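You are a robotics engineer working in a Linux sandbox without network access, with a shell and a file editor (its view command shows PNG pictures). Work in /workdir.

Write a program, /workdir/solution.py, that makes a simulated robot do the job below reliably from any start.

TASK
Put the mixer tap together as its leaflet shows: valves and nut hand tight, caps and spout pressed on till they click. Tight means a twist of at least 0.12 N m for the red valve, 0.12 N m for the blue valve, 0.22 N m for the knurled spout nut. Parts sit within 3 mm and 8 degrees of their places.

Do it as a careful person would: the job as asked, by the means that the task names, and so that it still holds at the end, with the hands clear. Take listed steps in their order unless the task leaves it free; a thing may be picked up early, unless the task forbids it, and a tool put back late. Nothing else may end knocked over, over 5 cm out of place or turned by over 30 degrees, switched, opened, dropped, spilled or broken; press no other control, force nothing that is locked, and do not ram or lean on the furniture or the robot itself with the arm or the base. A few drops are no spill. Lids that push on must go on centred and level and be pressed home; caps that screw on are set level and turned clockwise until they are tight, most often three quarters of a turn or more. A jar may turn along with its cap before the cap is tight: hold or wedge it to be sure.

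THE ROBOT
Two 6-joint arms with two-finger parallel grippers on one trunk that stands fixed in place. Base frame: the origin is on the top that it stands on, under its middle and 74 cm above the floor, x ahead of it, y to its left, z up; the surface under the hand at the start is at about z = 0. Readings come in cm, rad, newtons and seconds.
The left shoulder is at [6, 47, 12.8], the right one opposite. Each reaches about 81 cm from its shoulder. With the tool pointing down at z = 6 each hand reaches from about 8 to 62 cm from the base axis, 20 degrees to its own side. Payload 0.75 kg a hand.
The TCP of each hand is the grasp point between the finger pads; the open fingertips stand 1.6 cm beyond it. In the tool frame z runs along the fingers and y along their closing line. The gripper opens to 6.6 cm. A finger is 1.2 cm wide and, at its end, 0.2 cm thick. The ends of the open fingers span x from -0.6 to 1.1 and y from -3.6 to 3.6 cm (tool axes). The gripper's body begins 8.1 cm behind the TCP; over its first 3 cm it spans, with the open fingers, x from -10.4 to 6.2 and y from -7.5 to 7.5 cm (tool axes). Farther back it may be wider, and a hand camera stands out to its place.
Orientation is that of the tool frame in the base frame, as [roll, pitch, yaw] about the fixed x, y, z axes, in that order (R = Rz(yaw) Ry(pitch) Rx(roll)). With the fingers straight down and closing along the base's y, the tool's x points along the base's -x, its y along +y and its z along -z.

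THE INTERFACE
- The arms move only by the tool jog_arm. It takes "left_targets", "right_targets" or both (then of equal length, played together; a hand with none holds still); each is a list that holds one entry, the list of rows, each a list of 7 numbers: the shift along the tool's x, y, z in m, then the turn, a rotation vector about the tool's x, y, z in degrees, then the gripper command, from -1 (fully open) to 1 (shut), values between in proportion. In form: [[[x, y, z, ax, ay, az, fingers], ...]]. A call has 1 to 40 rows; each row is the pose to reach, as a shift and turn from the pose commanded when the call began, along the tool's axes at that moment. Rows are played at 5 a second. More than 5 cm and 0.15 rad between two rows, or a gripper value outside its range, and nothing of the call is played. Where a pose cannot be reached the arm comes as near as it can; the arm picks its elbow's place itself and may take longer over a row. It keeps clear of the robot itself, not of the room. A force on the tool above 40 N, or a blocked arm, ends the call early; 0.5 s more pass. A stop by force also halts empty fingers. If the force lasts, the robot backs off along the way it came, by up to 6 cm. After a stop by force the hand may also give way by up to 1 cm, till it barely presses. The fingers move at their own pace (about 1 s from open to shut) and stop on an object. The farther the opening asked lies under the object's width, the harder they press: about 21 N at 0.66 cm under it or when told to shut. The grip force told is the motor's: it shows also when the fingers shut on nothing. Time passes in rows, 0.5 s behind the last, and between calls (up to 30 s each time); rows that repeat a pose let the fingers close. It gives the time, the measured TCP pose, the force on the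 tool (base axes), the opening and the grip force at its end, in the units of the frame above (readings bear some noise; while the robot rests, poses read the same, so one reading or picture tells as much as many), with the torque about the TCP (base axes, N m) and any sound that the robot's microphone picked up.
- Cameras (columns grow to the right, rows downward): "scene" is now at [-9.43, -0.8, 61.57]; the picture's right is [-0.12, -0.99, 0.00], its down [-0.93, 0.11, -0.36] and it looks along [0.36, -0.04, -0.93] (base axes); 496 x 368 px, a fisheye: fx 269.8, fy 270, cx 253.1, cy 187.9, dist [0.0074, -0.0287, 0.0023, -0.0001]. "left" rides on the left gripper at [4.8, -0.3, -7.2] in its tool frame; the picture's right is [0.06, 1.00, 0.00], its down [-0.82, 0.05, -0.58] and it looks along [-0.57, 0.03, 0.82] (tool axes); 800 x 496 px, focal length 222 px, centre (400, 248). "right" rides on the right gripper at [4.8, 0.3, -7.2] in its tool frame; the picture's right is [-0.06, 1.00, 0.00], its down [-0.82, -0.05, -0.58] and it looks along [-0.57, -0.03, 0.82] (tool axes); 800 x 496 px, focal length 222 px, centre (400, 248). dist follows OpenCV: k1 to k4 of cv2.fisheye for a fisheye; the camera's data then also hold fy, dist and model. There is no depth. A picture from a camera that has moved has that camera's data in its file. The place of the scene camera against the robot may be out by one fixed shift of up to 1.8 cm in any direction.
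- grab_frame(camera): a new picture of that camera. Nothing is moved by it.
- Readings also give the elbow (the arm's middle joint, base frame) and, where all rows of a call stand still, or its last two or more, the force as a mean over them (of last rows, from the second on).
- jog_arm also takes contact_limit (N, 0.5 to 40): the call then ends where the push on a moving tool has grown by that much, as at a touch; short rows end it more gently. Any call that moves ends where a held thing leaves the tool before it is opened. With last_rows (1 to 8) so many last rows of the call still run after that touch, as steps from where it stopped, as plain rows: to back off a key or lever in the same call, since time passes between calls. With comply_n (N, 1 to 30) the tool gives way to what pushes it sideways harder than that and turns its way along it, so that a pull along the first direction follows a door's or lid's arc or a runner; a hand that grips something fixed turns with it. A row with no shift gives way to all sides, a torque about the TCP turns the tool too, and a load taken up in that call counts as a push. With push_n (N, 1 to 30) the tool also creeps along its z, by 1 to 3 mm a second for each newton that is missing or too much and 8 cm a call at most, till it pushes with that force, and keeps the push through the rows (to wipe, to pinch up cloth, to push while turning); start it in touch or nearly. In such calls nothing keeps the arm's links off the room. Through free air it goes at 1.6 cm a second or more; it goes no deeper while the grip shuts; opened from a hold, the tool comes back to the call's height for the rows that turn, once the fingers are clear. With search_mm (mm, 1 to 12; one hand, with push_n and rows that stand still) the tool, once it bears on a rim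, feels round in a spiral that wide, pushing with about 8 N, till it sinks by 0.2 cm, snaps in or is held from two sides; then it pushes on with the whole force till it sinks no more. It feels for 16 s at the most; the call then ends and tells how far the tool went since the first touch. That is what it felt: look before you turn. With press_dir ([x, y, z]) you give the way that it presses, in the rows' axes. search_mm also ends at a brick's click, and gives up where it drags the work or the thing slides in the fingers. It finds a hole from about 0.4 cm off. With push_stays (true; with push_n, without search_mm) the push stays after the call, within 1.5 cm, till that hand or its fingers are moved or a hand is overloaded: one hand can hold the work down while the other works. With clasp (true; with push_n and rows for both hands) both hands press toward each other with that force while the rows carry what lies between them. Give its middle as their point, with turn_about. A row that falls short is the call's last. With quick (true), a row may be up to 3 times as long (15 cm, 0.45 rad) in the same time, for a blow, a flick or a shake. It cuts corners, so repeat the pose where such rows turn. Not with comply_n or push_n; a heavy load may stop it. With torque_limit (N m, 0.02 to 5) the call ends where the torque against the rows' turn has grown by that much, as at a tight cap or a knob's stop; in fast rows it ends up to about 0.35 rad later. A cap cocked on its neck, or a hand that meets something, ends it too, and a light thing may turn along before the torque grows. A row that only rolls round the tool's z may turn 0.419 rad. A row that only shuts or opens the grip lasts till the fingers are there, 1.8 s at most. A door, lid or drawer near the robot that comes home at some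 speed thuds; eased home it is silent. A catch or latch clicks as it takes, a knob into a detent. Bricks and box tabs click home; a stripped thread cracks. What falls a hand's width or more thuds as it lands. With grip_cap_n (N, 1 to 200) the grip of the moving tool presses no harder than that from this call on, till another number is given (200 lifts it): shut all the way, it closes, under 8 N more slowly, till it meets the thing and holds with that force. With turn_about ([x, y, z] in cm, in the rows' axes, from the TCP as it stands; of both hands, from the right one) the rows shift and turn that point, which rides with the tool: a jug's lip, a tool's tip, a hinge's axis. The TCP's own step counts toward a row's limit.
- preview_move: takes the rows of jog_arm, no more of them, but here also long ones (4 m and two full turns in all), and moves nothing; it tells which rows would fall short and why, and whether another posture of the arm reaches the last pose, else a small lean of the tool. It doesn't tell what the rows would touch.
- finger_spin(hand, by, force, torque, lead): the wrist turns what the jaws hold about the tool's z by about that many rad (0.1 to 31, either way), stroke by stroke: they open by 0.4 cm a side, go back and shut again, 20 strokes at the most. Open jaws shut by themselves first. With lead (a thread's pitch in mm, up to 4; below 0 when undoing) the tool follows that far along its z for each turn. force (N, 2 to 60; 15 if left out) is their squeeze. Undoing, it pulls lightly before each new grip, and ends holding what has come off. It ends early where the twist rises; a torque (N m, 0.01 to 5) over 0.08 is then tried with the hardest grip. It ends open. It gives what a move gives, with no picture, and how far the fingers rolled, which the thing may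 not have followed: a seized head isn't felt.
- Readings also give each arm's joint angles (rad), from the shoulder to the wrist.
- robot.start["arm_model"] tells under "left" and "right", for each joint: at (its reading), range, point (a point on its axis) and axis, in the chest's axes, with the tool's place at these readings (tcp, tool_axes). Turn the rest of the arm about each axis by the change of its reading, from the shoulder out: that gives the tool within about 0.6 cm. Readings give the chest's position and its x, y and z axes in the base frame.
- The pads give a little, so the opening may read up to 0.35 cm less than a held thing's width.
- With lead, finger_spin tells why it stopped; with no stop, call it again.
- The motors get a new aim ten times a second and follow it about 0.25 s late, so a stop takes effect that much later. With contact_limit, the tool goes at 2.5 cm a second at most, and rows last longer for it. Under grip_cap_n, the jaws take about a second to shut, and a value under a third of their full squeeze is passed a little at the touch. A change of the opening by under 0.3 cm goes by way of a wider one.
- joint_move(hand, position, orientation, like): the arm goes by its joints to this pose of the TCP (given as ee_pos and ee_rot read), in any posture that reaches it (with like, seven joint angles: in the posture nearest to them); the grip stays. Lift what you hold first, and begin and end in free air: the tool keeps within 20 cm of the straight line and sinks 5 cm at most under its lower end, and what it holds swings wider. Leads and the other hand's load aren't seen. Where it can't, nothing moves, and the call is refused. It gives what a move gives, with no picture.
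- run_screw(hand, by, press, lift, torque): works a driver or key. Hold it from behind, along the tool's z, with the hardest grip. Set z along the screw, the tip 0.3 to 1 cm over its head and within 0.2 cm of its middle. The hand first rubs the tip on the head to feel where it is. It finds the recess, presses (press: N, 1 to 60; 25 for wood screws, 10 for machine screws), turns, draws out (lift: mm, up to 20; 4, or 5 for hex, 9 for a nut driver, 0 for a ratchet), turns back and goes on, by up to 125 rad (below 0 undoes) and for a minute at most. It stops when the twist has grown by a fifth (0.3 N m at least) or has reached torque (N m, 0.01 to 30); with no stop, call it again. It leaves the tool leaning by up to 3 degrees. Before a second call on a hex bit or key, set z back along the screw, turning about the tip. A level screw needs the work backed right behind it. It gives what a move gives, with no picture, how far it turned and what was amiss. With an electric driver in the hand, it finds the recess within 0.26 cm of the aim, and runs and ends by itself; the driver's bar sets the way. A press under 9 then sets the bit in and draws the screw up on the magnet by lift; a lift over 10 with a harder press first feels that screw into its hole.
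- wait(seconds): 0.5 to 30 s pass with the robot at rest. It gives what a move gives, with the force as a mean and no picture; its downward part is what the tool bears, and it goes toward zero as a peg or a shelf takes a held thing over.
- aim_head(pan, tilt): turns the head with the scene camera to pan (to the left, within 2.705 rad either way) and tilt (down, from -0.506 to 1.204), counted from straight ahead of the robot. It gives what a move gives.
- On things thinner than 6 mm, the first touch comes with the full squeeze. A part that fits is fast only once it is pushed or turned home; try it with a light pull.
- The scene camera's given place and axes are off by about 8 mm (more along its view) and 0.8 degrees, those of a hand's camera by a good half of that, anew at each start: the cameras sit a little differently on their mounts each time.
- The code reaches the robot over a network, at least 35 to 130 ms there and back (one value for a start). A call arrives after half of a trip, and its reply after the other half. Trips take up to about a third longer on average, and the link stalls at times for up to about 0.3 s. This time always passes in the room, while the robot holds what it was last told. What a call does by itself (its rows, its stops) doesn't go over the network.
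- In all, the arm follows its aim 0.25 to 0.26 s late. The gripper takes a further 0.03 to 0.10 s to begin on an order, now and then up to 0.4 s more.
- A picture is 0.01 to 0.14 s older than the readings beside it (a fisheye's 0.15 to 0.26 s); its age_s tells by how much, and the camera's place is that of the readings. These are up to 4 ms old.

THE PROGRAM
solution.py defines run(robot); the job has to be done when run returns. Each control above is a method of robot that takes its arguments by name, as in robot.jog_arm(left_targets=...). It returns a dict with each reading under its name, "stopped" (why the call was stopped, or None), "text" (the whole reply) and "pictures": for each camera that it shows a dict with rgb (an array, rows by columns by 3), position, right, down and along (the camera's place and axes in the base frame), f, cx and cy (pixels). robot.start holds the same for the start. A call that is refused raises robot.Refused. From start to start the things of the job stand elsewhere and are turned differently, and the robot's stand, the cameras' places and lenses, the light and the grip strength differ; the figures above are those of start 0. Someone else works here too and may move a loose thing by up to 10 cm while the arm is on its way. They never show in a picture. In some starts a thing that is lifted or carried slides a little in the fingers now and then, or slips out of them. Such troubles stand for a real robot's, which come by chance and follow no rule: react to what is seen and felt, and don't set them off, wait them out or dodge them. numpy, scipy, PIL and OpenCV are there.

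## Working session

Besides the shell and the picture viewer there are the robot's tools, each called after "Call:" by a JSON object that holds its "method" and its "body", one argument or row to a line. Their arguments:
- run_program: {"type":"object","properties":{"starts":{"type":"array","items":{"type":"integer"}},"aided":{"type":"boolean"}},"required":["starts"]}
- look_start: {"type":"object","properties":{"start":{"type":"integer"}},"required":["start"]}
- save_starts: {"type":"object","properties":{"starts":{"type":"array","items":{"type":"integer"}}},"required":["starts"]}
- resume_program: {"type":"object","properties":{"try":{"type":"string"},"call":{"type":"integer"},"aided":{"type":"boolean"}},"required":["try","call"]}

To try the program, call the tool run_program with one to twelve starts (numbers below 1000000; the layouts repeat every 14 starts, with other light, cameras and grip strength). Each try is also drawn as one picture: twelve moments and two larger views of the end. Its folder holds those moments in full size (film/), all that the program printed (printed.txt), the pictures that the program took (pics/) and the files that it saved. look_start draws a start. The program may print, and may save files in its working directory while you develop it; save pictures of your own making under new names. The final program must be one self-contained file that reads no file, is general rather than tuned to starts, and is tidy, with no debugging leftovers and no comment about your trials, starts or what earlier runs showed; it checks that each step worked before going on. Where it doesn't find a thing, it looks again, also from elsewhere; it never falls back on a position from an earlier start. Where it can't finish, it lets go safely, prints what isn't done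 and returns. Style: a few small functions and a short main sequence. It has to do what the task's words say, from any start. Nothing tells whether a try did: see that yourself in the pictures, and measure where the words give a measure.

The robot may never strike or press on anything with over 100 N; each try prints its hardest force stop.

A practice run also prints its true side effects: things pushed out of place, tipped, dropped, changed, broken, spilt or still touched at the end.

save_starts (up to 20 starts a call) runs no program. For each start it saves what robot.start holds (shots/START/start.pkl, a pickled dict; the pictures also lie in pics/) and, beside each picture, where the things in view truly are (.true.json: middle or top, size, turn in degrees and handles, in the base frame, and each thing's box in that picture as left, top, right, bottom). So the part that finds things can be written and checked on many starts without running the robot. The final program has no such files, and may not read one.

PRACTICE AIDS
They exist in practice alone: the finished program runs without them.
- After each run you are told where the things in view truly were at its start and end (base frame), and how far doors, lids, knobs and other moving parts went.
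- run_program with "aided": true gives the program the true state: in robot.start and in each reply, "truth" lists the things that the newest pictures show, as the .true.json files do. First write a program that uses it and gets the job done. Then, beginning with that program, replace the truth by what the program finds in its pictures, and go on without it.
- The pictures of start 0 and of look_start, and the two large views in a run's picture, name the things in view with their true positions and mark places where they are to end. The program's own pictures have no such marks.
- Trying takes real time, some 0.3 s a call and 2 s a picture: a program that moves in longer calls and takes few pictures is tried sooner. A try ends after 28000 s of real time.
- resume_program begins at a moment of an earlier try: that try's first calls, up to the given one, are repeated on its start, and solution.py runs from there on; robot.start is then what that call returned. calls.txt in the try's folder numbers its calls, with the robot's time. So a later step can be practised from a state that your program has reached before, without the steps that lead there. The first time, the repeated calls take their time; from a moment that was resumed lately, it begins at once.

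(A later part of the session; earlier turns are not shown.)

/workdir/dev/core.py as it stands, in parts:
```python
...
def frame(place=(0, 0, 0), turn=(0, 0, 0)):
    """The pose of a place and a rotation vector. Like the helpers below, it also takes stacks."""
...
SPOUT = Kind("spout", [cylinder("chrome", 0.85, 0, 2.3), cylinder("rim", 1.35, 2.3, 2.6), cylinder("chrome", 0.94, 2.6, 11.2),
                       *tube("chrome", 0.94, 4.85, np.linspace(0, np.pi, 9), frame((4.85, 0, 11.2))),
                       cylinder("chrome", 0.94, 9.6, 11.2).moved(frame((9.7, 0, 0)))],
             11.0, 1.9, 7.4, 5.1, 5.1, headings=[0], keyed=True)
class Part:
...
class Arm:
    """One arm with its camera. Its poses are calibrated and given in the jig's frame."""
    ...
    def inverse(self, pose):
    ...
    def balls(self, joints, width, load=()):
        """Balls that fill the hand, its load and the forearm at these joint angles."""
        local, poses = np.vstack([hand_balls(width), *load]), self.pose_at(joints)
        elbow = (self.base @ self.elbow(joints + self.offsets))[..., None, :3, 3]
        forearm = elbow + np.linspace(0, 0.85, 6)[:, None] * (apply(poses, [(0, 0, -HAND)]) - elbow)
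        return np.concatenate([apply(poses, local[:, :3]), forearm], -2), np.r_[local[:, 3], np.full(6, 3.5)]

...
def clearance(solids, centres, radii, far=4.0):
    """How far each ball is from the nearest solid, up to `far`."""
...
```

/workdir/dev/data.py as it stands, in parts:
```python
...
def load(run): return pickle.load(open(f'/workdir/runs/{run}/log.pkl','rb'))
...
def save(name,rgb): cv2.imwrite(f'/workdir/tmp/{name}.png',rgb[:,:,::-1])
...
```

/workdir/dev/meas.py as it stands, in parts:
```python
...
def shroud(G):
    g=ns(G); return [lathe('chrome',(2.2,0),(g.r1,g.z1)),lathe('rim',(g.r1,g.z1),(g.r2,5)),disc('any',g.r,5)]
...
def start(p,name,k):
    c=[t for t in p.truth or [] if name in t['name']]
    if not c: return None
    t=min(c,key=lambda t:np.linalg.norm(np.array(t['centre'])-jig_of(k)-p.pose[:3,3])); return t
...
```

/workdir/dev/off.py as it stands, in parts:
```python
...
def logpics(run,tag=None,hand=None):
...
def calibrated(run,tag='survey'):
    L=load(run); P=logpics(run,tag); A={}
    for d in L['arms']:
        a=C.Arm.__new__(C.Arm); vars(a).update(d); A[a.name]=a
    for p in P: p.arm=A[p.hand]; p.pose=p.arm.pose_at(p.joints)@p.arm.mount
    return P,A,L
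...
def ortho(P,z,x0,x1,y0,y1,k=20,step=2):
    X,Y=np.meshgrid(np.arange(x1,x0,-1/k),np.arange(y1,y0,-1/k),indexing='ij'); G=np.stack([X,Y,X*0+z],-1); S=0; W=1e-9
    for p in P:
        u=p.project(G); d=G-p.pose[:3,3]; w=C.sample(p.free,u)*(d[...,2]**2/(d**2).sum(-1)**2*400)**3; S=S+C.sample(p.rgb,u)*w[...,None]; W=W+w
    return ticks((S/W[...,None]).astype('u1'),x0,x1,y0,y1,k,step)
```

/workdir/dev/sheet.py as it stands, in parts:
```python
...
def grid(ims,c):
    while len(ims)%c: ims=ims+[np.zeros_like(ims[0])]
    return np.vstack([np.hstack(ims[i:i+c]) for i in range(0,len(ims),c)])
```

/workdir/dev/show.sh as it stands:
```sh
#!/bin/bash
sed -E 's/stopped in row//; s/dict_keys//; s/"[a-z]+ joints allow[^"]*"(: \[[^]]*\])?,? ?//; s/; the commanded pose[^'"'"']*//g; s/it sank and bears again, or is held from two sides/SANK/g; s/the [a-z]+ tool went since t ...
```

```bash
cd /workdir/dev && cat > t2.py <<'EOF'
from off import *
for k in (0,4,9):
    SC=load(f'014_start{k}')['SC']
    for name in ('blue valve','spout nut'):
        X=[s for s in SC if s[0]==name]
        if not X: continue
        print(k,name,len(X),'last drift',X[-1][6],'extra',{str(s[7])[:60] for s in X if s[7]})
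        print('   ',' '.join('%.1f:%.0f/%.0f'%(s[2],s[3]*1000,s[5]*100)+('[%.1f %.0f %.0f w%.2f]'%(*s[8][2:5],s[4]) if s[8] is not None else '') for s in (X[:14:2]+X[14:-14:6]+X[-14:] if name[0]=='b' else X[:3])))
EOF
python t2.py; ./show.sh 014_start9 | grep "valve seat" | head -7 | cut -c1-150;  ./show.sh 014_start7 | grep "blue valve" | head -7| cut -c1-150; ./show.sh 014_start4 | grep -E "spout nut|cross handle" | grep -vE "hold|tap|hop|search|wiggle|stroke" | cut -c1-150; ./show.sh 014_start0 | grep "spout 0" | head -6 | cut -c1-150
```

```text
0 blue valve 80 last drift [-0.61 -0.81 -0.14] extra {'{"right joints allow a turn about the tool\'s z of": [5.061, ', '{"right joints allow a turn about the tool\'s z of": [1.396, ', '{"right joints allow a turn about the tool\'s z of": [1.92, -', '{"right joints allow a turn about the tool\'s z of": [3.491, ', '{"right joints allow a turn about the tool\'s z of": [2.618, ', '{"right joints allow a turn about the tool\'s z of": [4.538, ', '{"right joints allow a turn about the tool\'s z of": [1.745, ', '{"right joints allow a turn about the tool\'s z of": [2.443, ', '{"right joints allow a turn about the tool\'s z of": [3.84, -', '{"right joints allow a turn about the tool\'s z of": [2.094, ', '{"right joints allow a turn about the tool\'s z of": [4.363, ', '{"right joints allow a turn about the tool\'s z of": [2.967, ', '{"right joints allow a turn about the tool\'s z of": [1.222, ', '{"right joints allow a turn about the tool\'s z of": [1.047, ', '{"right joints allow a turn about the tool\'s z of": [3.316, ', '{"right joints allow a turn about the tool\'s z of": [4.887, ', '{"right joints allow a turn about the tool\'s z of": [5.236, ', '{"right joints allow a turn about the tool\'s z of": [1.571, ', '{"right joints allow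 a turn about the tool\'s z of": [3.665, ', '{"right joints allow a turn about the tool\'s z of": [4.014, ', '{"right joints allow a turn about the tool\'s z of": [4.189, ', '{"right joints allow a turn about the tool\'s z of": [4.712, ', '{"right joints allow a turn about the tool\'s z of": [3.142, ', '{"right joints allow a turn about the tool\'s z of": [2.269, ', '{"right joints allow a turn about the tool\'s z of": [2.793, '}
    0.3:13/2 1.0:6/4 1.8:16/1 2.5:11/5 2.9:17/8 3.3:8/2 4.0:14/4 4.7:7/8 6.0:14/9[5.5 0 33 w2.62] 7.6:8/7 9.4:15/7 11.2:7/8 12.8:16/8 14.6:5/8 15.9:3/-1 18.0:7/4 18.9:20/27[5.1 0 18 w2.28] 18.9:30/38[5.1 0 15 w2.29] 19.0:34/37[5.1 0 15 w2.39] 19.1:30/33[5.1 0 15 w2.48] 19.2:29/30[5.1 0 15 w2.47] 19.3:19/27[5.1 0 15 w2.50] 19.3:23/31[5.1 0 15 w2.46] 19.4:12/14[5.1 0 15 w2.32] 19.5:23/21[5.1 0 15 w2.24] 19.6:21/24[5.1 0 15 w2.13] 19.7:24/28[5.1 0 15 w2.10] 19.7:28/31[5.1 0 15 w2.04] 19.8:30/38[5.1 0 15 w2.02] 19.9:46/55[5.1 0 15 w1.99]
0 spout nut 28 last drift [-0.22  0.36  0.07] extra {'{"right joints allow a turn about the tool\'s z of": [0.698, ', '{"right joints allow a turn about the tool\'s z of": [4.014, ', '{"right joints allow a turn about the tool\'s z of": [2.094, ', '{"right joints allow a turn about the tool\'s z of": [5.061, ', '{"right joints allow a turn about the tool\'s z of": [4.189, ', '{"right joints allow a turn about the tool\'s z of": [4.363, ', '{"right joints allow a turn about the tool\'s z of": [1.396, ', '{"right joints allow a turn about the tool\'s z of": [3.491, ', '{"right joints allow a turn about the tool\'s z of": [1.745, ', '{"right joints allow a turn about the tool\'s z of": [4.538, ', '{"right joints allow a turn about the tool\'s z of": [4.712, ', '{"right joints allow a turn about the tool\'s z of": [2.967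, ', '{"right joints allow a turn about the tool\'s z of": [1.047, ', '{"right joints allow a turn about the tool\'s z of": [3.316, ', '{"right joints allow a turn about the tool\'s z of": [3.665, ', '{"right joints allow a turn about the tool\'s z of": [2.443, ', '{"right joints allow a turn about the tool\'s z of": [2.793, ', '{"right joints allow a turn about the tool\'s z of": [4.887, '}
    0.3:16/13[6.0 5 -6 w4.24] 0.4:17/18[6.0 6 -10 w4.24] 0.5:17/17[6.1 6 -15 w4.24]
4 blue valve 61 last drift [ 0.03 -0.29 -0.16] extra {'{"right joints allow a turn about the tool\'s z of": [1.396, ', '{"right joints allow a turn about the tool\'s z of": [1.92, -', '{"right joints allow a turn about the tool\'s z of": [3.491, ', '{"right joints allow a turn about the tool\'s z of": [2.618, ', '{"right joints allow a turn about the tool\'s z of": [4.538, ', '{"right joints allow a turn about the tool\'s z of": [1.745, ', '{"right joints allow a turn about the tool\'s z of": [2.443, ', '{"right joints allow a turn about the tool\'s z of": [3.84, -', '{"right joints allow a turn about the tool\'s z of": [2.094, ', '{"right joints allow a turn about the tool\'s z of": [4.363, ', '{"right joints allow a turn about the tool\'s z of": [2.967, ', '{"right joints allow a turn about the tool\'s z of": [1.222, ', '{"right joints allow a turn about the tool\'s z of": [1.047, ', '{"right joints allow a turn about the tool\'s z of": [4.887, ', '{"right joints allow a turn about the tool\'s z of": [3.316, ', '{"right joints allow a turn about the tool\'s z of": [5.236, ', '{"right joints allow a turn about the tool\'s z of": [1.571, ', '{"right joints allow a turn about the tool\'s z of": [3.665, ', '{"right joints allow a turn about the tool\'s z of": [4.014, ', '{"right joints allow a turn about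 the tool\'s z of": [4.189, ', '{"right joints allow a turn about the tool\'s z of": [4.712, ', '{"right joints allow a turn about the tool\'s z of": [3.142, ', '{"right joints allow a turn about the tool\'s z of": [2.269, ', '{"right joints allow a turn about the tool\'s z of": [2.793, '}
    0.3:3/4 1.0:1/4 1.8:-3/6 2.5:-1/3 2.9:7/7 3.6:1/4 4.3:1/0[5.5 0 131 w2.64] 5.0:8/6 6.3:8/6 8.4:2/5 10.2:7/7 12.3:-0/3 14.4:6/0 15.4:2/6 15.8:5/3 16.1:5/5 16.5:8/6 16.9:8/7 17.2:-0/0[5.1 0 105 w2.31] 17.6:15/4 17.9:13/5 18.2:9/2 18.6:19/14[5.1 0 26 w2.25] 18.7:28/24[5.1 0 22 w2.25] 18.8:21/22[5.1 0 18 w2.25] 18.8:31/39[5.1 0 16 w2.30] 18.9:39/45[5.1 0 16 w2.34]
4 spout nut 2 last drift [-0.15  0.14 -0.31] extra {'{"right joints allow a turn about the tool\'s z of": [4.887, ', '{"right joints allow a turn about the tool\'s z of": [4.712, '}
    0.3:56/58[0.0 180 -140 w3.29] 0.4:51/64[0.0 180 -140 w3.32]
9 blue valve 96 last drift [ 0.02  0.12 -0.49] extra {'{"right joints allow a turn about the tool\'s z of": [5.061, ', '{"right joints allow a turn about the tool\'s z of": [1.396, ', '{"right joints allow a turn about the tool\'s z of": [1.92, -', '{"right joints allow a turn about the tool\'s z of": [3.491, ', '{"right joints allow a turn about the tool\'s z of": [1.745, ', '{"right joints allow a turn about the tool\'s z of": [4.538, ', '{"right joints allow a turn about the tool\'s z of": [2.618, ', '{"right joints allow a turn about the tool\'s z of": [2.443, ', '{"right joints allow a turn about the tool\'s z of": [3.84, -', '{"right joints allow a turn about the tool\'s z of": [2.094, ', '{"right joints allow a turn about the tool\'s z of": [4.363, ', '{"right joints allow a turn about the tool\'s z of": [2.967, ', '{"right joints allow a turn about the tool\'s z of": [1.222, ',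 '{"right joints allow a turn about the tool\'s z of": [1.047, ', '{"right joints allow a turn about the tool\'s z of": [3.316, ', '{"right joints allow a turn about the tool\'s z of": [4.887, ', '{"right joints allow a turn about the tool\'s z of": [5.236, ', '{"right joints allow a turn about the tool\'s z of": [1.571, ', '{"right joints allow a turn about the tool\'s z of": [3.665, ', '{"right joints allow a turn about the tool\'s z of": [4.014, ', '{"right joints allow a turn about the tool\'s z of": [4.189, ', '{"right joints allow a turn about the tool\'s z of": [4.712, ', '{"right joints allow a turn about the tool\'s z of": [3.142, ', '{"right joints allow a turn about the tool\'s z of": [2.269, ', '{"right joints allow a turn about the tool\'s z of": [2.793, '}
    0.3:7/3 1.0:9/5 1.8:9/3 2.5:5/-2 3.2:8/8 3.6:5/3 4.3:5/2[5.5 0 -108 w2.64] 5.0:5/3 7.1:6/2 9.2:10/6 10.7:6/4 12.8:-2/-2[5.3 0 125 w2.93] 14.7:5/1 16.5:-1/4 18.1:17/19[5.1 0 -148 w3.17] 18.5:13/8 19.0:1/1 20.0:11/15[5.1 0 179 w3.18] 20.8:9/10[5.1 0 179 w3.19] 21.0:7/6 21.3:11/4 21.7:12/4[5.1 0 179 w3.19] 22.0:13/5 22.4:24/18[5.1 0 140 w2.54] 22.4:25/29[5.1 0 136 w2.54] 22.5:36/38[5.1 0 136 w2.58] 22.6:27/32[5.1 0 136 w2.63] 22.7:30/31[5.1 0 136 w2.61] 22.8:23/22[5.1 0 136 w2.61] 22.8:28/17[5.1 0 136 w2.61] 22.9:16/9[5.1 0 136 w2.57] 23.0:10/5 23.3:44/56[5.1 0 136 w2.36]
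9 spout nut 1 last drift [-0.27  0.37 -0.11] extra {'{"right joints allow a turn about the tool\'s z of": [4.887, '}
    0.3:69/95[-0.4 90 95 w3.31]
164 240s valve seat -9: LEG right 0.00 0.94
166 241s valve seat -9: located 0.59 [-0.10 0.08 0.01]
168 243s valve seat -9: located 0.56 [-0.01 0.01 0.01]
172 254s valve seat -9: down True [-14.35 4.22 5.31]
174 256s valve seat -9: held 0.02 0.02
176 258s valve seat -9: hold 0.29 47 [0.03 -0.02 0.01 0.11 0.10 -0.08]
176 258s valve seat -9: tap 0.46 365 [0.01 0.08 -0.03 0.01 -0.26 -0.10]
347 548s blue valve -9: LEG right 0.00 0.26
349 552s blue valve -9: located 0.05 [-0.78 -1.04 0.01]
351 554s blue valve -9: located 0.04 [-0.08 -0.32 -0.00]
355 559s blue valve -9: down True [0.48 0.51 1.08]
357 562s blue valve -9: held 0.02 0.02
359 566s blue valve -9: hold 0.02 84 [0.03 0.00 0.01 -0.01 0.02 0.00]
359 566s blue valve -9: tap 0.42 473 [-0.01 0.01 0.06 -0.08 -0.21 0.02]
507 730s spout nut 0: LEG right 0.00 0.33
509 734s spout nut 0: located 0.57 [-0.05 0.08 -0.12]
511 736s spout nut 0: located 0.56 [-0.00 0.00 -0.02]
515 740s spout nut 0: down False [-0.05 0.13 0.04]
517 743s spout nut 0: held 4.21 4.21
633 922s spout nut 0: after [-17.80 -9.00 0.00 180.00 -140.00]
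636 928s spout nut spin: loc 0.20 [0.42 -0.24 4.58]
648 940s spout nut spin: after [-17.80 -9.00 0.00 180.00 -140.00]
731 1080s cross handle -9: RELAY left 0.00 0.19
734 1088s cross handle -9: located 0.35 [-0.00 0.22 -0.03]
736 1090s cross handle -9: located 0.34 [0.01 0.00 0.01]
740 1095s cross handle -9: down False [0.03 0.08 -0.03]
742 1098s cross handle -9: held 2.48 2.45
745 1103s cross handle -9: set False [-12.97 4.12 -0.31]
747 1105s cross handle -9: LEG right 0.00 0.51
750 1115s cross handle -9: located 0.01 [-1.04 -0.88 -0.00]
752 1117s cross handle -9: located 0.01 [-0.34 -0.07 0.01]
756 1122s cross handle -9: down False [-0.16 -0.15 -0.11]
758 1125s cross handle -9: held 0.00 0.00
810 1225s cross handle -9: after [-16.30 28.40 0.00 0.00 -131.00]
1001 1473s spout 0: LEG right 0.00 0.86
1003 1477s spout 0: located 0.14 [0.75 -0.07 -0.01]
1005 1478s spout 0: located 0.13 [-0.20 -0.22 -0.01]
1009 1485s spout 0: down False [-0.04 0.05 -0.04]
1011 1487s spout 0: held 0.00 0.00
1014 1496s spout 0: hold 0.07 88 [0.00 -0.00 -0.05 -0.09 -0.15 0.06]
```

```bash
cd /workdir/dev && cat > t2.py <<'EOF'
from off import *
import sys,re
for run in sys.argv[1:]:
    L=load(run); C_=L['calls']; lastgrip={}
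    for i,c in enumerate(C_):
        r=c['r']; st=r.get('stopped') or ''
        h='left' if 'left_targets' in c['kw'] else 'right'
        if i and C_[i-1]['r'][h+'_width']-r[h+'_width']>.5 and r[h+'_grasp_force']>5 and r[h+'_width']>.3: lastgrip[h]=(r['time'],np.array(r[h+'_ee_pos']))
        if (st and not re.search('sank|contact|touch|grown',st)) or r.get('heard') not in (None,'snap'):
            t,p=lastgrip.get(h,(0,0))
            print(run[1:],c['n'],c['tag'][:14],re.sub(r'stopped in row|\(\w+ hand\)|; the commanded.*|\(the readings.*','',st)[:60],r.get('heard') or '','dt %.1f'%(r['time']-t),(np.array(r[h+'_ee_pos'])-p).round(0),'z',r[h+'_ee_pos'][2])
EOF
python t2.py 011_start{4,9,12} 014_start{0,2,4,5,7,9}
```

```text
Traceback (most recent call last):
  File "/workdir/dev/t2.py", line 8, in <module>
    if i and C_[i-1]['r'][h+'_width']-r[h+'_width']>.5 and r[h+'_grasp_force']>5 and r[h+'_width']>.3: lastgrip[h]=(r['time'],np.array(r[h+'_ee_pos']))
                                      ~^^^^^^^^^^^^
KeyError: 'right_width'
```

```bash
cd /workdir/dev && sed -i "s/C_=L\['calls'\]/C_=[c for c in L['calls'] if 'left_width' in c['r']]/" t2.py && python t2.py 011_start{4,9,12} 014_start{0,2,4,5,7,9}
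```

```text
11_start4 58 cover plate 0  3 : the force on the tool changed by as much as was asked  dt 10.3 [13. -5.  5.] z 7.1
11_start4 62 cover plate 0  1 : the force on the tool changed by as much as was asked  dt 20.4 [14. -5.  2.] z 4.25
11_start4 84 valve seat -9  5 : the force on the tool changed by as much as was asked  dt 11.1 [-9.  4.  6.] z 8.54
11_start4 107 valve seat 9  3 : the force on the tool changed by as much as was asked  dt 13.7 [ 5. 26.  8.] z 9.59
11_start4 132 flow limiter 0  5 : the force on the tool changed by as much as was asked  dt 14.3 [ -4. -26.   5.] z 8.02
11_start4 152 seal ring -9  6 : the force on the tool changed by as much as was asked  dt 7.8 [-20. -27.  -1.] z 1.38
11_start4 173 seal ring -9  7 : the force on the tool changed by as much as was asked  dt 11.9 [ 13. -13.   6.] z 7.77
11_start4 198 seal ring 0  4 : the force on the tool changed by as much as was asked  dt 11.6 [ -8. -25.   6.] z 8.62
11_start4 202 seal ring 0  4 : the force on the tool changed by as much as was asked  dt 16.0 [ -8. -25.   5.] z 7.43
11_start4 224 seal ring 9  4 : the force on the tool changed by as much as was asked  dt 11.4 [ -8. -11.   6.] z 8.17
11_start4 226 seal ring 9  8 : the force on the tool changed by as much as was asked  dt 14.0 [ -8. -11.   5.] z 7.86
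11_start4 228 seal ring 9  6 : the force on the tool changed by as much as was asked  dt 16.3 [ -8. -11.   5.] z 7.54
11_start4 251 red valve 9  2 : the force on the tool changed by as much as was asked  dt 14.3 [-7. 47.  7.] z 11.18
11_start4 255 red valve 9  1 : the force on the tool changed by as much as was asked  dt 23.0 [-7. 47.  6.] z 9.4
11_start4 257 red valve 9  5 : the force on the tool changed by as much as was asked  dt 25.0 [-7. 47.  6.] z 9.5
11_start4 266 red valve spin  1 : the force on the tool changed by as much as was asked  dt 75.6 [-9. -9. 14.] z 16.31
11_start4 272 red valve spin the twist at the wrist rose to the torque asked for  dt 211.1 [-19.   3.  25.] z 28.49
11_start4 295 blue valve -9  7 : the force on the tool changed by as much as was asked  dt 12.8 [ 4. 24.  6.] z 9.81
11_start4 299 blue valve -9  1 : the force on the tool changed by as much as was asked  dt 32.1 [ 4. 24.  6.] z 8.98
11_start4 301 blue valve -9  4 : the force on the tool changed by as much as was asked  dt 33.6 [ 4. 24.  6.] z 8.98
11_start4 313 blue valve spi the twist at the wrist rose to the torque asked for  dt 167.7 [ 5. 24.  4.] z 7.09
11_start4 335 spout nut 0  1 : the force on the tool changed by as much as was asked  dt 11.5 [27.  8.  7.] z 9.58
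11_start4 339 spout nut 0  1 : the force on the tool changed by as much as was asked  dt 23.3 [27.  8.  6.] z 8.74
11_start4 341 spout nut 0  6 : the force on the tool changed by as much as was asked  dt 25.1 [27.  8.  6.] z 8.76
11_start4 351 spout nut spin the twist at the wrist rose to the torque asked for  dt 51.8 [27.  7.  5.] z 7.25
11_start4 368 valve shroud -  4 : the held thing left the tool  dt 0.0 [0. 0. 0.] z 12.17
11_start4 371 valve shroud -  3 : the force on the tool changed by as much as was asked  dt 3.3 [ 0.  0. -0.] z 11.87
11_start4 375 valve shroud -  3 : the force on the tool changed by as much as was asked  dt 21.9 [ 1.  1. -1.] z 11.2
11_start4 377 valve shroud -  3 : the force on the tool changed by as much as was asked  dt 23.3 [ 1.  1. -1.] z 11.2
11_start4 400 valve shroud 9  1 : the force on the tool changed by as much as was asked  dt 4.4 [ 0. -0. -1.] z 9.12
11_start4 402 valve shroud 9  2 : the force on the tool changed by as much as was asked  dt 5.5 [ 0. -0. -1.] z 9.13
11_start4 404 valve shroud 9  6 : the force on the tool changed by as much as was asked  dt 7.3 [ 1. -0. -1.] z 8.96
11_start4 421 cross handle -  8 : the force on the tool changed by as much as was asked  dt 6.8 [  5. -21.   0.] z 2.14
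11_start4 442 cross handle -  4 : the force on the tool changed by as much as was asked  dt 11.5 [ 13. -12.  12.] z 13.87
11_start4 446 cross handle -  1 : the force on the tool changed by as much as was asked  dt 33.1 [ 13. -12.   9.] z 10.55
11_start4 469 cross handle 9  2 : the force on the tool changed by as much as was asked  dt 13.1 [  4. -21.  12.] z 14.1
11_start4 473 cross handle 9  1 : the force on the tool changed by as much as was asked  dt 32.4 [  2. -22.   8.] z 10.03
11_start4 486 red index cap   3 : the force on the tool changed by as much as was asked  dt 103.7 [ 29. -35.  -0.] z 1.52
11_start4 497 red index cap   4 : the force on the tool changed by as much as was asked  dt 19.3 [-17.  41.  13.] z 14.43
11_start4 501 red index cap   1 : the force on the tool changed by as much as was asked  dt 26.8 [-17.  41.  11.] z 12.76
11_start4 532 blue index cap  5 : the force on the tool changed by as much as was asked  dt 13.0 [23. 23. 12.] z 13.51
11_start4 536 blue index cap  2 : the force on the tool changed by as much as was asked  dt 16.9 [23. 23. 11.] z 12.86
11_start4 567 spout 0  3 : the force on the tool changed by as much as was asked  dt 17.4 [-6. 23.  7.] z 19.58
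11_start4 571 spout 0  2 : the force on the tool changed by as much as was asked  dt 36.6 [-5. 23.  6.] z 18.08
11_start4 573 spout 0  4 : the force on the tool changed by as much as was asked  dt 38.0 [-5. 23.  6.] z 18.18
11_start9 56 cover plate 0  4 : the force on the tool changed by as much as was asked  dt 7.7 [10.  4.  6.] z 7.57
11_start9 60 cover plate 0  1 : the force on the tool changed by as much as was asked  dt 14.4 [10.  4.  3.] z 4.91
11_start9 62 cover plate 0  5 : the force on the tool changed by as much as was asked  dt 16.0 [10.  4.  3.] z 4.91
11_start9 74 valve seat -9  2 : the force on the tool changed by as much as was asked  dt 28.4 [25. -0.  1.] z 2.66
11_start9 84 valve seat -9  4 : the force on the tool changed by as much as was asked  dt 10.1 [-14.  -5.   7.] z 9.27
11_start9 97 valve seat 9  1 : the force on the tool changed by as much as was asked  dt 35.3 [-4. 12.  1.] z 4.0
11_start9 108 valve seat 9  3 : the force on the tool changed by as much as was asked  dt 47.6 [-14.  13.   7.] z 9.89
11_start9 115 flow limiter 0  3 : the force on the tool passed its limit at 51 N   dt 66.2 [-14.  13.   4.] z 6.81
11_start9 117 flow limiter 0  7 : the force on the tool passed its limit at 42 N   dt 68.1 [-15.  13.   4.] z 6.95
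11_start9 119 flow limiter 0  5 : the arm was blocked (hand on something outside)  dt 69.6 [-15.  13.   4.] z 6.99
11_start9 121 flow limiter 0  3 : the force on the tool changed by as much as was asked  dt 76.4 [-15.  13.   4.] z 7.0
11_start9 122 flow limiter 0  2 : the force on the tool changed by as much as was asked  dt 77.6 [-15.  13.   4.] z 7.0
11_start9 132 flow limiter 0  3 : the force on the tool changed by as much as was asked  dt 92.4 [-12.   1.  12.] z 15.04
11_start9 152 seal ring -9  5 : the force on the tool changed by as much as was asked  dt 8.0 [-21. -25.  -1.] z 1.59
11_start9 163 seal ring -9  3 : the force on the tool changed by as much as was asked  dt 153.4 [-26.  10.  -1.] z 1.24
11_start9 173 seal ring -9  6 : the force on the tool changed by as much as was asked  dt 10.5 [ 12. -15.   7.] z 7.87
11_start9 175 seal ring -9  5 : the force on the tool changed by as much as was asked  dt 12.1 [ 12. -15.   7.] z 7.77
11_start9 177 seal ring -9  4 : the force on the tool changed by as much as was asked  dt 13.9 [ 12. -15.   7.] z 7.77
11_start9 200 seal ring 0  5 : the force on the tool changed by as much as was asked  dt 14.0 [ -9. -25.   5.] z 7.9
11_start9 202 seal ring 0  7 : the force on the tool changed by as much as was asked  dt 16.5 [ -9. -25.   5.] z 7.75
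11_start9 204 seal ring 0  3 : the force on the tool changed by as much as was asked  dt 17.8 [-10. -25.   5.] z 7.8
11_start9 226 seal ring 9  4 : the force on the tool changed by as much as was asked  dt 10.4 [ -9. -10.   6.] z 8.89
11_start9 228 seal ring 9  11 : the force on the tool changed by as much as was asked  dt 13.7 [ -9. -10.   5.] z 7.82
11_start9 242 red valve 9  3 : the force on the tool changed by as much as was asked  dt 100.3 [ 19. -36.   7.] z 8.37
11_start9 243 red valve 9  3 : the force on the tool changed by as much as was asked  dt 101.7 [ 19. -36.   7.] z 7.95
11_start9 252 red valve 9  2 : the force on the tool changed by as much as was asked  dt 114.9 [12.  3. 15.] z 16.44
11_start9 256 red valve 9  1 : the force on the tool changed by as much as was asked  dt 128.8 [12.  2.  6.] z 7.69
11_start9 267 red valve spin the jaws are shut, and hold nothing  dt 150.7 [  3. -36.  26.] z 27.46
11_start9 290 blue valve -9  5 : the force on the tool changed by as much as was asked  dt 13.1 [-3. 26.  7.] z 10.6
11_start9 294 blue valve -9  1 : the force on the tool changed by as much as was asked  dt 27.8 [-3. 26.  6.] z 9.16
11_start9 296 blue valve -9  4 : the force on the tool changed by as much as was asked  dt 29.2 [-3. 26.  6.] z 9.16
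11_start9 335 spout nut 0  4 : the force on the tool changed by as much as was asked  dt 11.5 [27.  7.  7.] z 8.93
11_start9 339 spout nut 0  1 : the force on the tool changed by as much as was asked  dt 17.0 [27.  8.  5.] z 7.72
11_start9 341 spout nut 0  4 : the force on the tool changed by as much as was asked  dt 18.4 [27.  8.  5.] z 7.72
11_start9 353 spout nut spin the grip shut on nothing  dt 0.0 [0. 0. 0.] z 5.13
11_start9 369 valve shroud -  9 : the held thing left the tool thud dt 3.7 [ 8. -1. 15.] z 18.62
11_start9 376 valve shroud -  3 : the force on the tool changed by as much as was asked  dt 14.6 [ 21. -11.   9.] z 12.45
11_start9 380 valve shroud -  2 : the force on the tool changed by as much as was asked  dt 26.0 [ 21. -10.   7.] z 10.77
11_start9 382 valve shroud -  3 : the force on the tool changed by as much as was asked  dt 27.2 [ 21. -10.   7.] z 10.69
11_start9 405 valve shroud 9  3 : the force on the tool changed by as much as was asked  dt 11.1 [ 10. -20.   7.] z 11.33
11_start9 409 valve shroud 9  1 : the force on the tool changed by as much as was asked  dt 23.3 [ 10. -20.   3.] z 7.51
11_start9 429 cross handle -  7 : the force on the tool changed by as much as was asked  dt 99.2 [ 22. -11.  10.] z 13.18
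11_start9 433 cross handle -  1 : the force on the tool changed by as much as was asked  dt 118.1 [ 23. -14.   4.] z 8.04
11_start9 445 cross handle 9  2 : the force on the tool passed its limit at 41 N   dt 88.8 [-13.   3.   1.] z 5.29
11_start9 446 cross handle 9  5 : the force on the tool changed by as much as was asked  dt 90.7 [-14.   2.  -1.] z 3.66
11_start9 456 cross handle 9  3 : the force on the tool changed by as much as was asked  dt 103.9 [  9. -20.  12.] z 16.15
11_start9 460 cross handle 9  1 : the force on the tool changed by as much as was asked  dt 125.6 [  9. -20.   6.] z 10.36
11_start9 482 red index cap   1 : the force on the tool changed by as much as was asked  dt 12.1 [31. 24. 13.] z 14.43
11_start9 486 red index cap   1 : the force on the tool changed by as much as was asked  dt 27.9 [31. 26.  9.] z 10.15
11_start9 516 blue index cap  7 : the force on the tool changed by as much as was asked  dt 12.2 [11. 21. 11.] z 13.09
11_start9 520 blue index cap  1 : the force on the tool changed by as much as was asked  dt 15.7 [11. 22. 11.] z 12.49
11_start9 551 spout 0  4 : the force on the tool changed by as much as was asked  dt 16.6 [-6. 22.  7.] z 19.7
11_start9 555 spout 0  1 : the force on the tool changed by as much as was asked  dt 36.8 [-5. 23.  4.] z 16.84
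11_start12 58 cover plate 0  1 : the force on the tool changed by as much as was asked  dt 9.8 [13.  1.  6.] z 7.64
11_start12 62 cover plate 0  1 : the force on the tool changed by as much as was asked  dt 28.9 [13.  2.  5.] z 6.73
11_start12 64 cover plate 0  4 : the force on the tool changed by as much as was asked  dt 30.4 [13.  2.  5.] z 6.73
11_start12 75 valve seat -9  2 : the force on the tool changed by as much as was asked  dt 43.5 [24. -1.  2.] z 3.9
11_start12 86 valve seat -9  4 : the force on the tool changed by as much as was asked  dt 13.5 [-12.  -6.   7.] z 8.98
11_start12 111 valve seat 9  3 : the force on the tool changed by as much as was asked  dt 10.5 [-8.  3.  7.] z 9.11
11_start12 136 flow limiter 0  1 : the force on the tool changed by as much as was asked  dt 10.2 [-11.  15.   7.] z 9.29
11_start12 156 seal ring -9  7 : the force on the tool changed by as much as was asked  dt 7.7 [-21. -22.  -1.] z 1.93
11_start12 167 seal ring -9  2 : the force on the tool changed by as much as was asked  dt 74.2 [-23.  17.  -1.] z 1.44
11_start12 177 seal ring -9  5 : the force on the tool changed by as much as was asked  dt 10.9 [ 12. -11.   7.] z 8.38
11_start12 179 seal ring -9  7 : the force on the tool changed by as much as was asked  dt 13.3 [ 12. -11.   7.] z 8.1
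11_start12 204 seal ring 0  3 : the force on the tool changed by as much as was asked  dt 14.2 [ -8. -31.   6.] z 8.78
11_start12 206 seal ring 0  2 : the force on the tool changed by as much as was asked  dt 15.9 [ -8. -31.   6.] z 9.05
11_start12 208 seal ring 0  5 : the force on the tool changed by as much as was asked  dt 17.5 [ -8. -31.   5.] z 8.3
11_start12 230 seal ring 9  1 : the force on the tool changed by as much as was asked  dt 10.4 [-8. -9.  6.] z 8.76
11_start12 232 seal ring 9  3 : the force on the tool changed by as much as was asked  dt 11.6 [-8. -9.  5.] z 8.58
11_start12 234 seal ring 9  2 : the force on the tool changed by as much as was asked  dt 12.7 [-8. -9.  5.] z 8.59
11_start12 256 red valve 9  5 : the force on the tool changed by as much as was asked  dt 11.3 [20.  3.  7.] z 10.91
11_start12 260 red valve 9  1 : the force on the tool changed by as much as was asked  dt 16.8 [20.  3.  6.] z 9.51
11_start12 262 red valve 9  4 : the force on the tool changed by as much as was asked  dt 18.3 [20.  3.  6.] z 9.51
11_start12 274 red valve spin the arm has no room for the strokes  dt 236.3 [ -3. -36.  26.] z 27.88
11_start12 298 blue valve -9  5 : the force on the tool changed by as much as was asked  dt 13.6 [-3. 23.  7.] z 10.21
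11_start12 302 blue valve -9  1 : the force on the tool changed by as much as was asked  dt 21.0 [-3. 23.  6.] z 9.03
11_start12 304 blue valve -9  4 : the force on the tool changed by as much as was asked  dt 22.5 [-3. 23.  6.] z 9.03
11_start12 316 blue valve spi the twist at the wrist rose to the torque asked for  dt 115.0 [-3. 23.  5.] z 8.49
11_start12 338 spout nut 0  3 : the force on the tool changed by as much as was asked  dt 11.4 [26.  8.  7.] z 9.83
11_start12 342 spout nut 0  1 : the force on the tool changed by as much as was asked  dt 30.0 [27.  8.  6.] z 8.66
11_start12 344 spout nut 0  4 : the force on the tool changed by as much as was asked  dt 31.5 [27.  8.  6.] z 8.65
11_start12 352 spout nut spin  2 : the force on the tool changed by as much as was asked  dt 38.5 [27.  8.  7.] z 9.84
11_start12 353 spout nut spin  3 : the force on the tool changed by as much as was asked  dt 39.8 [27.  8.  7.] z 9.64
11_start12 354 spout nut spin the grip shut on nothing  dt 62.1 [28.  8.  8.] z 10.14
11_start12 366 valve shroud -  1 : the force on the tool changed by as much as was asked  dt 77.7 [ 1. 20.  5.] z 7.48
11_start12 377 valve shroud -  2 : the force on the tool changed by as much as was asked  dt 11.6 [ 25. -21.   7.] z 12.23
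11_start12 381 valve shroud -  2 : the force on the tool changed by as much as was asked  dt 19.4 [ 25. -21.   7.] z 11.4
11_start12 383 valve shroud -  3 : the force on the tool changed by as much as was asked  dt 20.7 [ 25. -21.   7.] z 11.39
11_start12 406 valve shroud 9  4 : the force on the tool changed by as much as was asked  dt 11.4 [ 12. -11.   7.] z 11.69
11_start12 410 valve shroud 9  3 : the force on the tool changed by as much as was asked  dt 30.1 [ 12. -11.   7.] z 11.79
11_start12 412 valve shroud 9  7 : the force on the tool changed by as much as was asked  dt 32.1 [ 12. -11.   7.] z 11.59
11_start12 429 cross handle -  5 : the force on the tool changed by as much as was asked  dt 6.5 [  5. -27.   1.] z 3.12
11_start12 450 cross handle -  2 : the force on the tool changed by as much as was asked  dt 11.1 [ 13. -11.  13.] z 14.54
11_start12 454 cross handle -  1 : the force on the tool changed by as much as was asked  dt 32.6 [ 13. -11.   9.] z 10.98
11_start12 477 cross handle 9  3 : the force on the tool changed by as much as was asked  dt 10.6 [  2. -17.  13.] z 14.85
11_start12 481 cross handle 9  1 : the force on the tool changed by as much as was asked  dt 16.7 [  2. -17.   9.] z 11.31
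11_start12 503 red index cap   2 : the force on the tool changed by as much as was asked  dt 13.8 [ 5. 43. 12.] z 13.87
11_start12 507 red index cap   1 : the force on the tool changed by as much as was asked  dt 17.6 [ 5. 43. 11.] z 12.51
11_start12 517 red index cap   1 : the force on the tool passed its limit at 40 N   dt 27.5 [ 5. 43.  9.] z 11.14
14_start0 1039 spout 0  2 : the force on the tool passed its limit at 42 N   dt 68.5 [20. 22.  6.] z 7.62
14_start0 1041 spout 0  3 : the force on the tool passed its limit at 40 N   dt 70.0 [20. 22.  6.] z 7.7
14_start0 1043 spout 0  3 : the force on the tool passed its limit at 46 N   dt 72.5 [20. 22.  6.] z 7.72
14_start2 62 cover plate 0  4 : the held thing left the tool  dt 34.0 [24.  4. 10.] z 12.13
14_start4 518 spout nut 0  8 : the held thing left the tool  dt 3.2 [ 5.  4. 10.] z 12.38
14_start4 743 cross handle -  8 : the held thing left the tool  dt 3.1 [  4. -16.   2.] z 4.16
14_start5 87 cover plate 0  4 : the held thing left the tool  dt 53.6 [19. -5. 10.] z 11.45
14_start7 355 blue valve -9  3 : the force on the tool passed its limit at 41 N   dt 37.9 [  3. -23.   3.] z 4.68
14_start7 365 blue valve -9  3 : the force on the tool passed its limit at 53 N   dt 67.7 [ 18. -13.   5.] z 6.84
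14_start7 435 blue valve spi  4 : the arm was blocked (hand on something outside)  dt 177.4 [ 18. -14.   6.] z 7.17
14_start9 76 cover plate 0  4 : the held thing left the tool  dt 43.3 [10.  3. 10.] z 11.62
14_start9 134 cover plate 0  3 : the force on the tool passed its limit at 47 N   dt 120.1 [10.  4.  5.] z 6.83
14_start9 163 cover plate 0  2 : the force on the tool passed its limit at 40 N   dt 166.0 [10.  4.  6.] z 7.5
14_start9 165 valve seat -9  3 : the force on the tool passed its limit at 51 N   dt 167.6 [10.  4.  6.] z 7.53
14_start9 167 valve seat -9  5 : the force on the tool passed its limit at 40 N   dt 169.3 [10.  4.  6.] z 7.54
14_start9 169 valve seat -9  6 : the force on the tool passed its limit at 40 N   dt 171.0 [10.  4.  6.] z 7.55
14_start9 171 valve seat -9  5 : the force on the tool passed its limit at 43 N   dt 178.9 [10.  4.  6.] z 7.55
14_start9 172 valve seat -9  6 : the force on the tool passed its limit at 44 N   dt 180.5 [11.  4.  6.] z 7.52
14_start9 191 valve seat -9  3 : the force on the tool passed its limit at 47 N   dt 212.5 [13. -2.  4.] z 5.19
14_start9 200 valve seat -9  3 : the force on the tool passed its limit at 47 N   dt 230.7 [12. -2.  4.] z 5.2
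14_start9 221 valve seat -9  3 : the force on the tool passed its limit at 52 N   dt 258.9 [12. -3.  4.] z 5.24
14_start9 733 spout nut 0  7 : the held thing left the tool  dt 3.0 [ 5.  2. 10.] z 12.28
14_start9 809 valve shroud -  3 : the force on the tool passed its limit at 45 N   dt 68.0 [ 22. -11.   3.] z 8.44
14_start9 965 cross handle -  4 : the force on the tool passed its limit at 54 N   dt 72.7 [  9. -27.  12.] z 13.76
```

```bash
cd /workdir
cd dev && cat > t2.py <<'EOF'
from off import *
ims=[]
P=logpics('014_start7','blue valve')[:1]+logpics('014_start0','spout 0')[:1]
for p in P: ims.append(p.rgb[::-1,::-1].copy()); print([(t['name'],t['centre'],t['tilt']) for t in p.truth if 'valve' in t['name'][-5:] or 'neck' in t['name']])
L=load('014_start0'); last=None
for d in L['pics']:
    for t in d['data']['truth']:
        if 'neck' in t['name'] and t['centre']!=last: last=t['centre']; print(d['n'],d['tag'],last,t['tilt'],t['yaw'])
L=load('014_start7'); last=None
for d in L['pics']:
    for t in d['data']['truth']:
        if 'blue valve' in t['name'] and t['centre']!=last: last=t['centre']; print(d['n'],d['tag'],last,t['tilt'],t['yaw'])
save('a',grid(ims,2))
EOF
python t2.py | head -20
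```

```text
[('red valve', [12.5, -31.3, 3.3], 0), ('blue valve', [15.0, -31.0, 1.1], 104), ('swan neck spout', [42.9, -31.5, 9.1], 0)]
[('red valve', [11.2, -3.1, 3.3], 0), ('blue valve', [33.2, -13.0, 8.4], 0), ('swan neck spout', [39.7, -14.2, 1.2], 92)]
7 cal [42.9, -26.5, 9.1] 0 90.0
529 spout nut 0 [39.7, -14.2, 1.2] 92 9.0
5 cal [18.5, -27.3, 3.3] 0 10.0
52 cover plate 0 [15.0, -31.0, 1.1] 104 -115.0
359 blue valve -9 [15.1, -31.0, 1.1] 104 -103.0
```

```bash
cd /workdir/dev && cat > t2.py <<'EOF'
from off import *
ims=[]
for k in (7,5):
    P=logpics(f'014_start{k}','cover plate')[:3]
    for p in P[1:]: ims.append(p.rgb[::-1,::-1].copy())
    L=load(f'014_start{k}')
    for c in L['calls']:
        if 'plate' in c['tag'] and c['name']=='jog_arm' and c['n']<=P[2].n:
            h='left' if 'left_targets' in c['kw'] else 'right'; print(k,c['n'],h,len(c['kw'][h+'_targets'][0]),c['r'][h+'_ee_pos'],np.round(c['r'][h+'_ee_rot'],2),c['r'][h+'_width'])
    for p in P: print([(t['name'],t['centre'],t['tilt']) for t in p.truth if t['name'] in('red valve','blue valve','cover plate')])
save('a',grid(ims,2))
EOF
python t2.py
```

```text
7 41 right 24 [14.2, -12.46, 4.99] [ 3.11 -0.04 -1.02] 6.59
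7 43 right 5 [15.34, -14.72, 3.74] [ 3.11 -0.03 -1.03] 6.59
7 45 right 2 [15.54, -14.75, 3.91] [ 3.11 -0.03 -1.03] 6.59
7 46 right 1 [15.6, -14.74, 3.91] [ 3.11 -0.03 -1.03] 6.59
7 47 right 3 [15.34, -14.89, 2.49] [ 3.11 -0.04 -1.03] 6.59
7 48 right 2 [15.52, -14.78, 1.81] [ 3.11 -0.03 -1.03] 6.59
7 49 right 1 [15.49, -14.79, 1.74] [ 3.11 -0.03 -1.03] 5.15
7 50 right 3 [15.53, -14.79, 4.65] [ 3.1  -0.04 -1.03] 5.15
7 51 right 12 [33.56, -7.1, 9.89] [ 3.12 -0.04 -1.56] 5.15
[('cover plate', [14.9, -14.1, 0.7], 0), ('red valve', [12.5, -31.3, 3.3], 0), ('blue valve', [18.5, -27.3, 3.3], 0)]
[('cover plate', [14.9, -14.1, 0.7], 0), ('red valve', [12.5, -31.3, 3.3], 0), ('blue valve', [18.5, -27.3, 3.3], 0)]
[('cover plate', [33.1, -6.6, 8.8], 0), ('red valve', [12.5, -31.3, 3.3], 0), ('blue valve', [15.0, -31.0, 1.1], 104)]
5 41 right 25 [17.54, 2.77, 8.04] [-3.09 -0.07 -0.8 ] 6.6
5 42 right 1 [17.56, 3.45, 4.56] [-3.1  -0.07 -0.79] 6.6
5 44 right 5 [19.22, 1.69, 3.29] [-3.1  -0.06 -0.79] 6.6
5 46 right 2 [19.15, 1.63, 3.71] [-3.1  -0.06 -0.8 ] 6.6
5 47 right 1 [19.14, 1.62, 3.72] [-3.1  -0.06 -0.8 ] 6.6
5 48 right 3 [19.2, 1.52, 2.77] [-3.09 -0.07 -0.79] 6.6
5 49 right 3 [19.13, 1.54, 1.76] [-3.1  -0.06 -0.79] 6.6
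5 50 right 1 [19.1, 1.46, 1.65] [-3.1  -0.06 -0.79] 5.17
5 51 right 3 [19.08, 1.21, 3.97] [-3.11 -0.06 -0.79] 5.17
5 52 right 11 [38.45, -0.79, 11.31] [-3.06 -0.02 -1.52] 5.17
[('cover plate', [19.2, 0.8, 0.7], 0), ('red valve', [19.8, -5.8, 3.3], 0), ('blue valve', [45.7, 0.3, 3.3], 0)]
[('cover plate', [19.2, 0.8, 0.7], 0), ('red valve', [19.8, -5.8, 3.3], 0), ('blue valve', [45.7, 0.3, 3.3], 0)]
[('cover plate', [38.3, -1.6, 10.2], 1), ('red valve', [16.1, -9.2, 1.1], 104), ('blue valve', [45.7, 0.3, 3.3], 0)]
```

```bash
cd /workdir && python -c "
import pickle,numpy as np
np.set_printoptions(precision=2,suppress=True,linewidth=200)
s=pickle.load(open('shots/1/start.pkl','rb')) if __import__('os').path.exists('shots/1/start.pkl') else None
print([ (j['range']) for j in s['arm_model']['left']['joints']] if 'joints' in s['arm_model']['left'] else s['arm_model']['left'])" 2>&1 | cut -c1-600; ls shots
```

```text
{'at': [0.94248, 0.50981, 0.0, 0.80809, -0.0007, 1.83766, 0.94091], 'range': [[-3.05433, 3.05433], [-1.81514, 1.22173], [0.0, 0.0], [0.03491, 3.10669], [-3.05433, 3.05433], [-1.8326, 2.19911], [-3.05433, 3.05433]], 'point': [[6.0, 47.0, -4.8], [6.0, 47.0, 0.0], [6.0, 47.0, 0.0], [17.66, 30.95, 23.28], [29.04, 15.28, 28.29], [34.73, 7.45, 30.79], [34.65, 7.57, 20.31]], 'axis': [[0.0, 0.0, -1.0], [0.809, 0.5878, 0.0], [0.0, 0.0, 0.0], [0.809, 0.5878, 0.0], [-0.5691, 0.7833, -0.2501], [0.8089, 0.5879, 0.0007], [0.0076, -0.0118, 0.9999]], 'slides': [False, False, False, False, False, False, False]
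0
1
10
11
12
13
2
3
4
5
6
7
8
9
```

```bash
cd /workdir/dev && cat > t2.py <<'EOF'
from off import *
from core import *
L=load('014_start0'); A={}
for d in L['arms']:
    a=Arm.__new__(Arm); vars(a).update(d); A[a.name]=a
S=Part(SPOUT,frame((4.95,-22.5,.6))).solids; a=A['right']; prev=None; out=[]
for c in L['calls']:
    r=c['r']
    if 'right_ee_pos' not in r: continue
    T=frame(r['right_ee_pos'],Rotation.from_euler('xyz',r['right_ee_rot']).as_rotvec())
    if 'right_targets' in c['kw'] and prev is not None and c['n']<530:
        rows=np.array(c['kw']['right_targets'][0]); P=prev@frame(rows[:,:3]*100,np.radians(rows[:,3:6])); cen,rad=a.balls(a.inverse(P),6.6); g=clearance(S,cen,rad,6)
        i=np.unravel_index(g.argmin(),g.shape); out.append((round(g.min(),1),c['n'],c['tag'],i[1]-len(rad),cen[i].round(0)))
    if r.get('heard') not in (None,'snap'): print(c['n'],c['tag'],r['heard'])
    prev=T
for o in sorted(out,key=lambda o:o[0])[:8]: print(o)
last=None
for d in L['pics']:
    if any('neck' in t['name'] for t in d['data']['truth']) and d['n']<530: last=(last or [])+[(d['n'],d['tag'])]
print(last[-3:])
EOF
python t2.py
```

```text
(np.float64(-0.6), 520, 'spout nut 0', np.int64(-14), array([ 10., -25.,  17.]))
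(np.float64(-0.5), 522, 'spout nut 0', np.int64(-14), array([ 11., -25.,  16.]))
(np.float64(-0.5), 527, 'spout nut 0', np.int64(-14), array([ 10., -25.,  17.]))
(np.float64(-0.3), 523, 'spout nut 0', np.int64(-14), array([ 10., -25.,  16.]))
(np.float64(-0.1), 528, 'spout nut 0', np.int64(-14), array([ 10., -25.,  18.]))
(np.float64(1.0), 518, 'spout nut 0', np.int64(-14), array([ 12., -26.,  18.]))
(np.float64(1.1), 524, 'spout nut 0', np.int64(-14), array([ 10., -26.,  14.]))
(np.float64(1.6), 525, 'spout nut 0', np.int64(-14), array([ 10., -25.,  12.]))
[(519, 'spout nut 0'), (521, 'spout nut 0'), (529, 'spout nut 0')]
```

```bash
cd /workdir
cd dev && cat > t2.py <<'EOF'
from off import *
ims=[]
for k in (0,1,2,6,10,12):
    P,A,L=calibrated(f'010_start{k}'); ims.append(ortho(P,0.3,-48,38,-60,62,5,10))
save('a',grid(ims,3))
EOF
python t2.py
```

```text
(no output)
```

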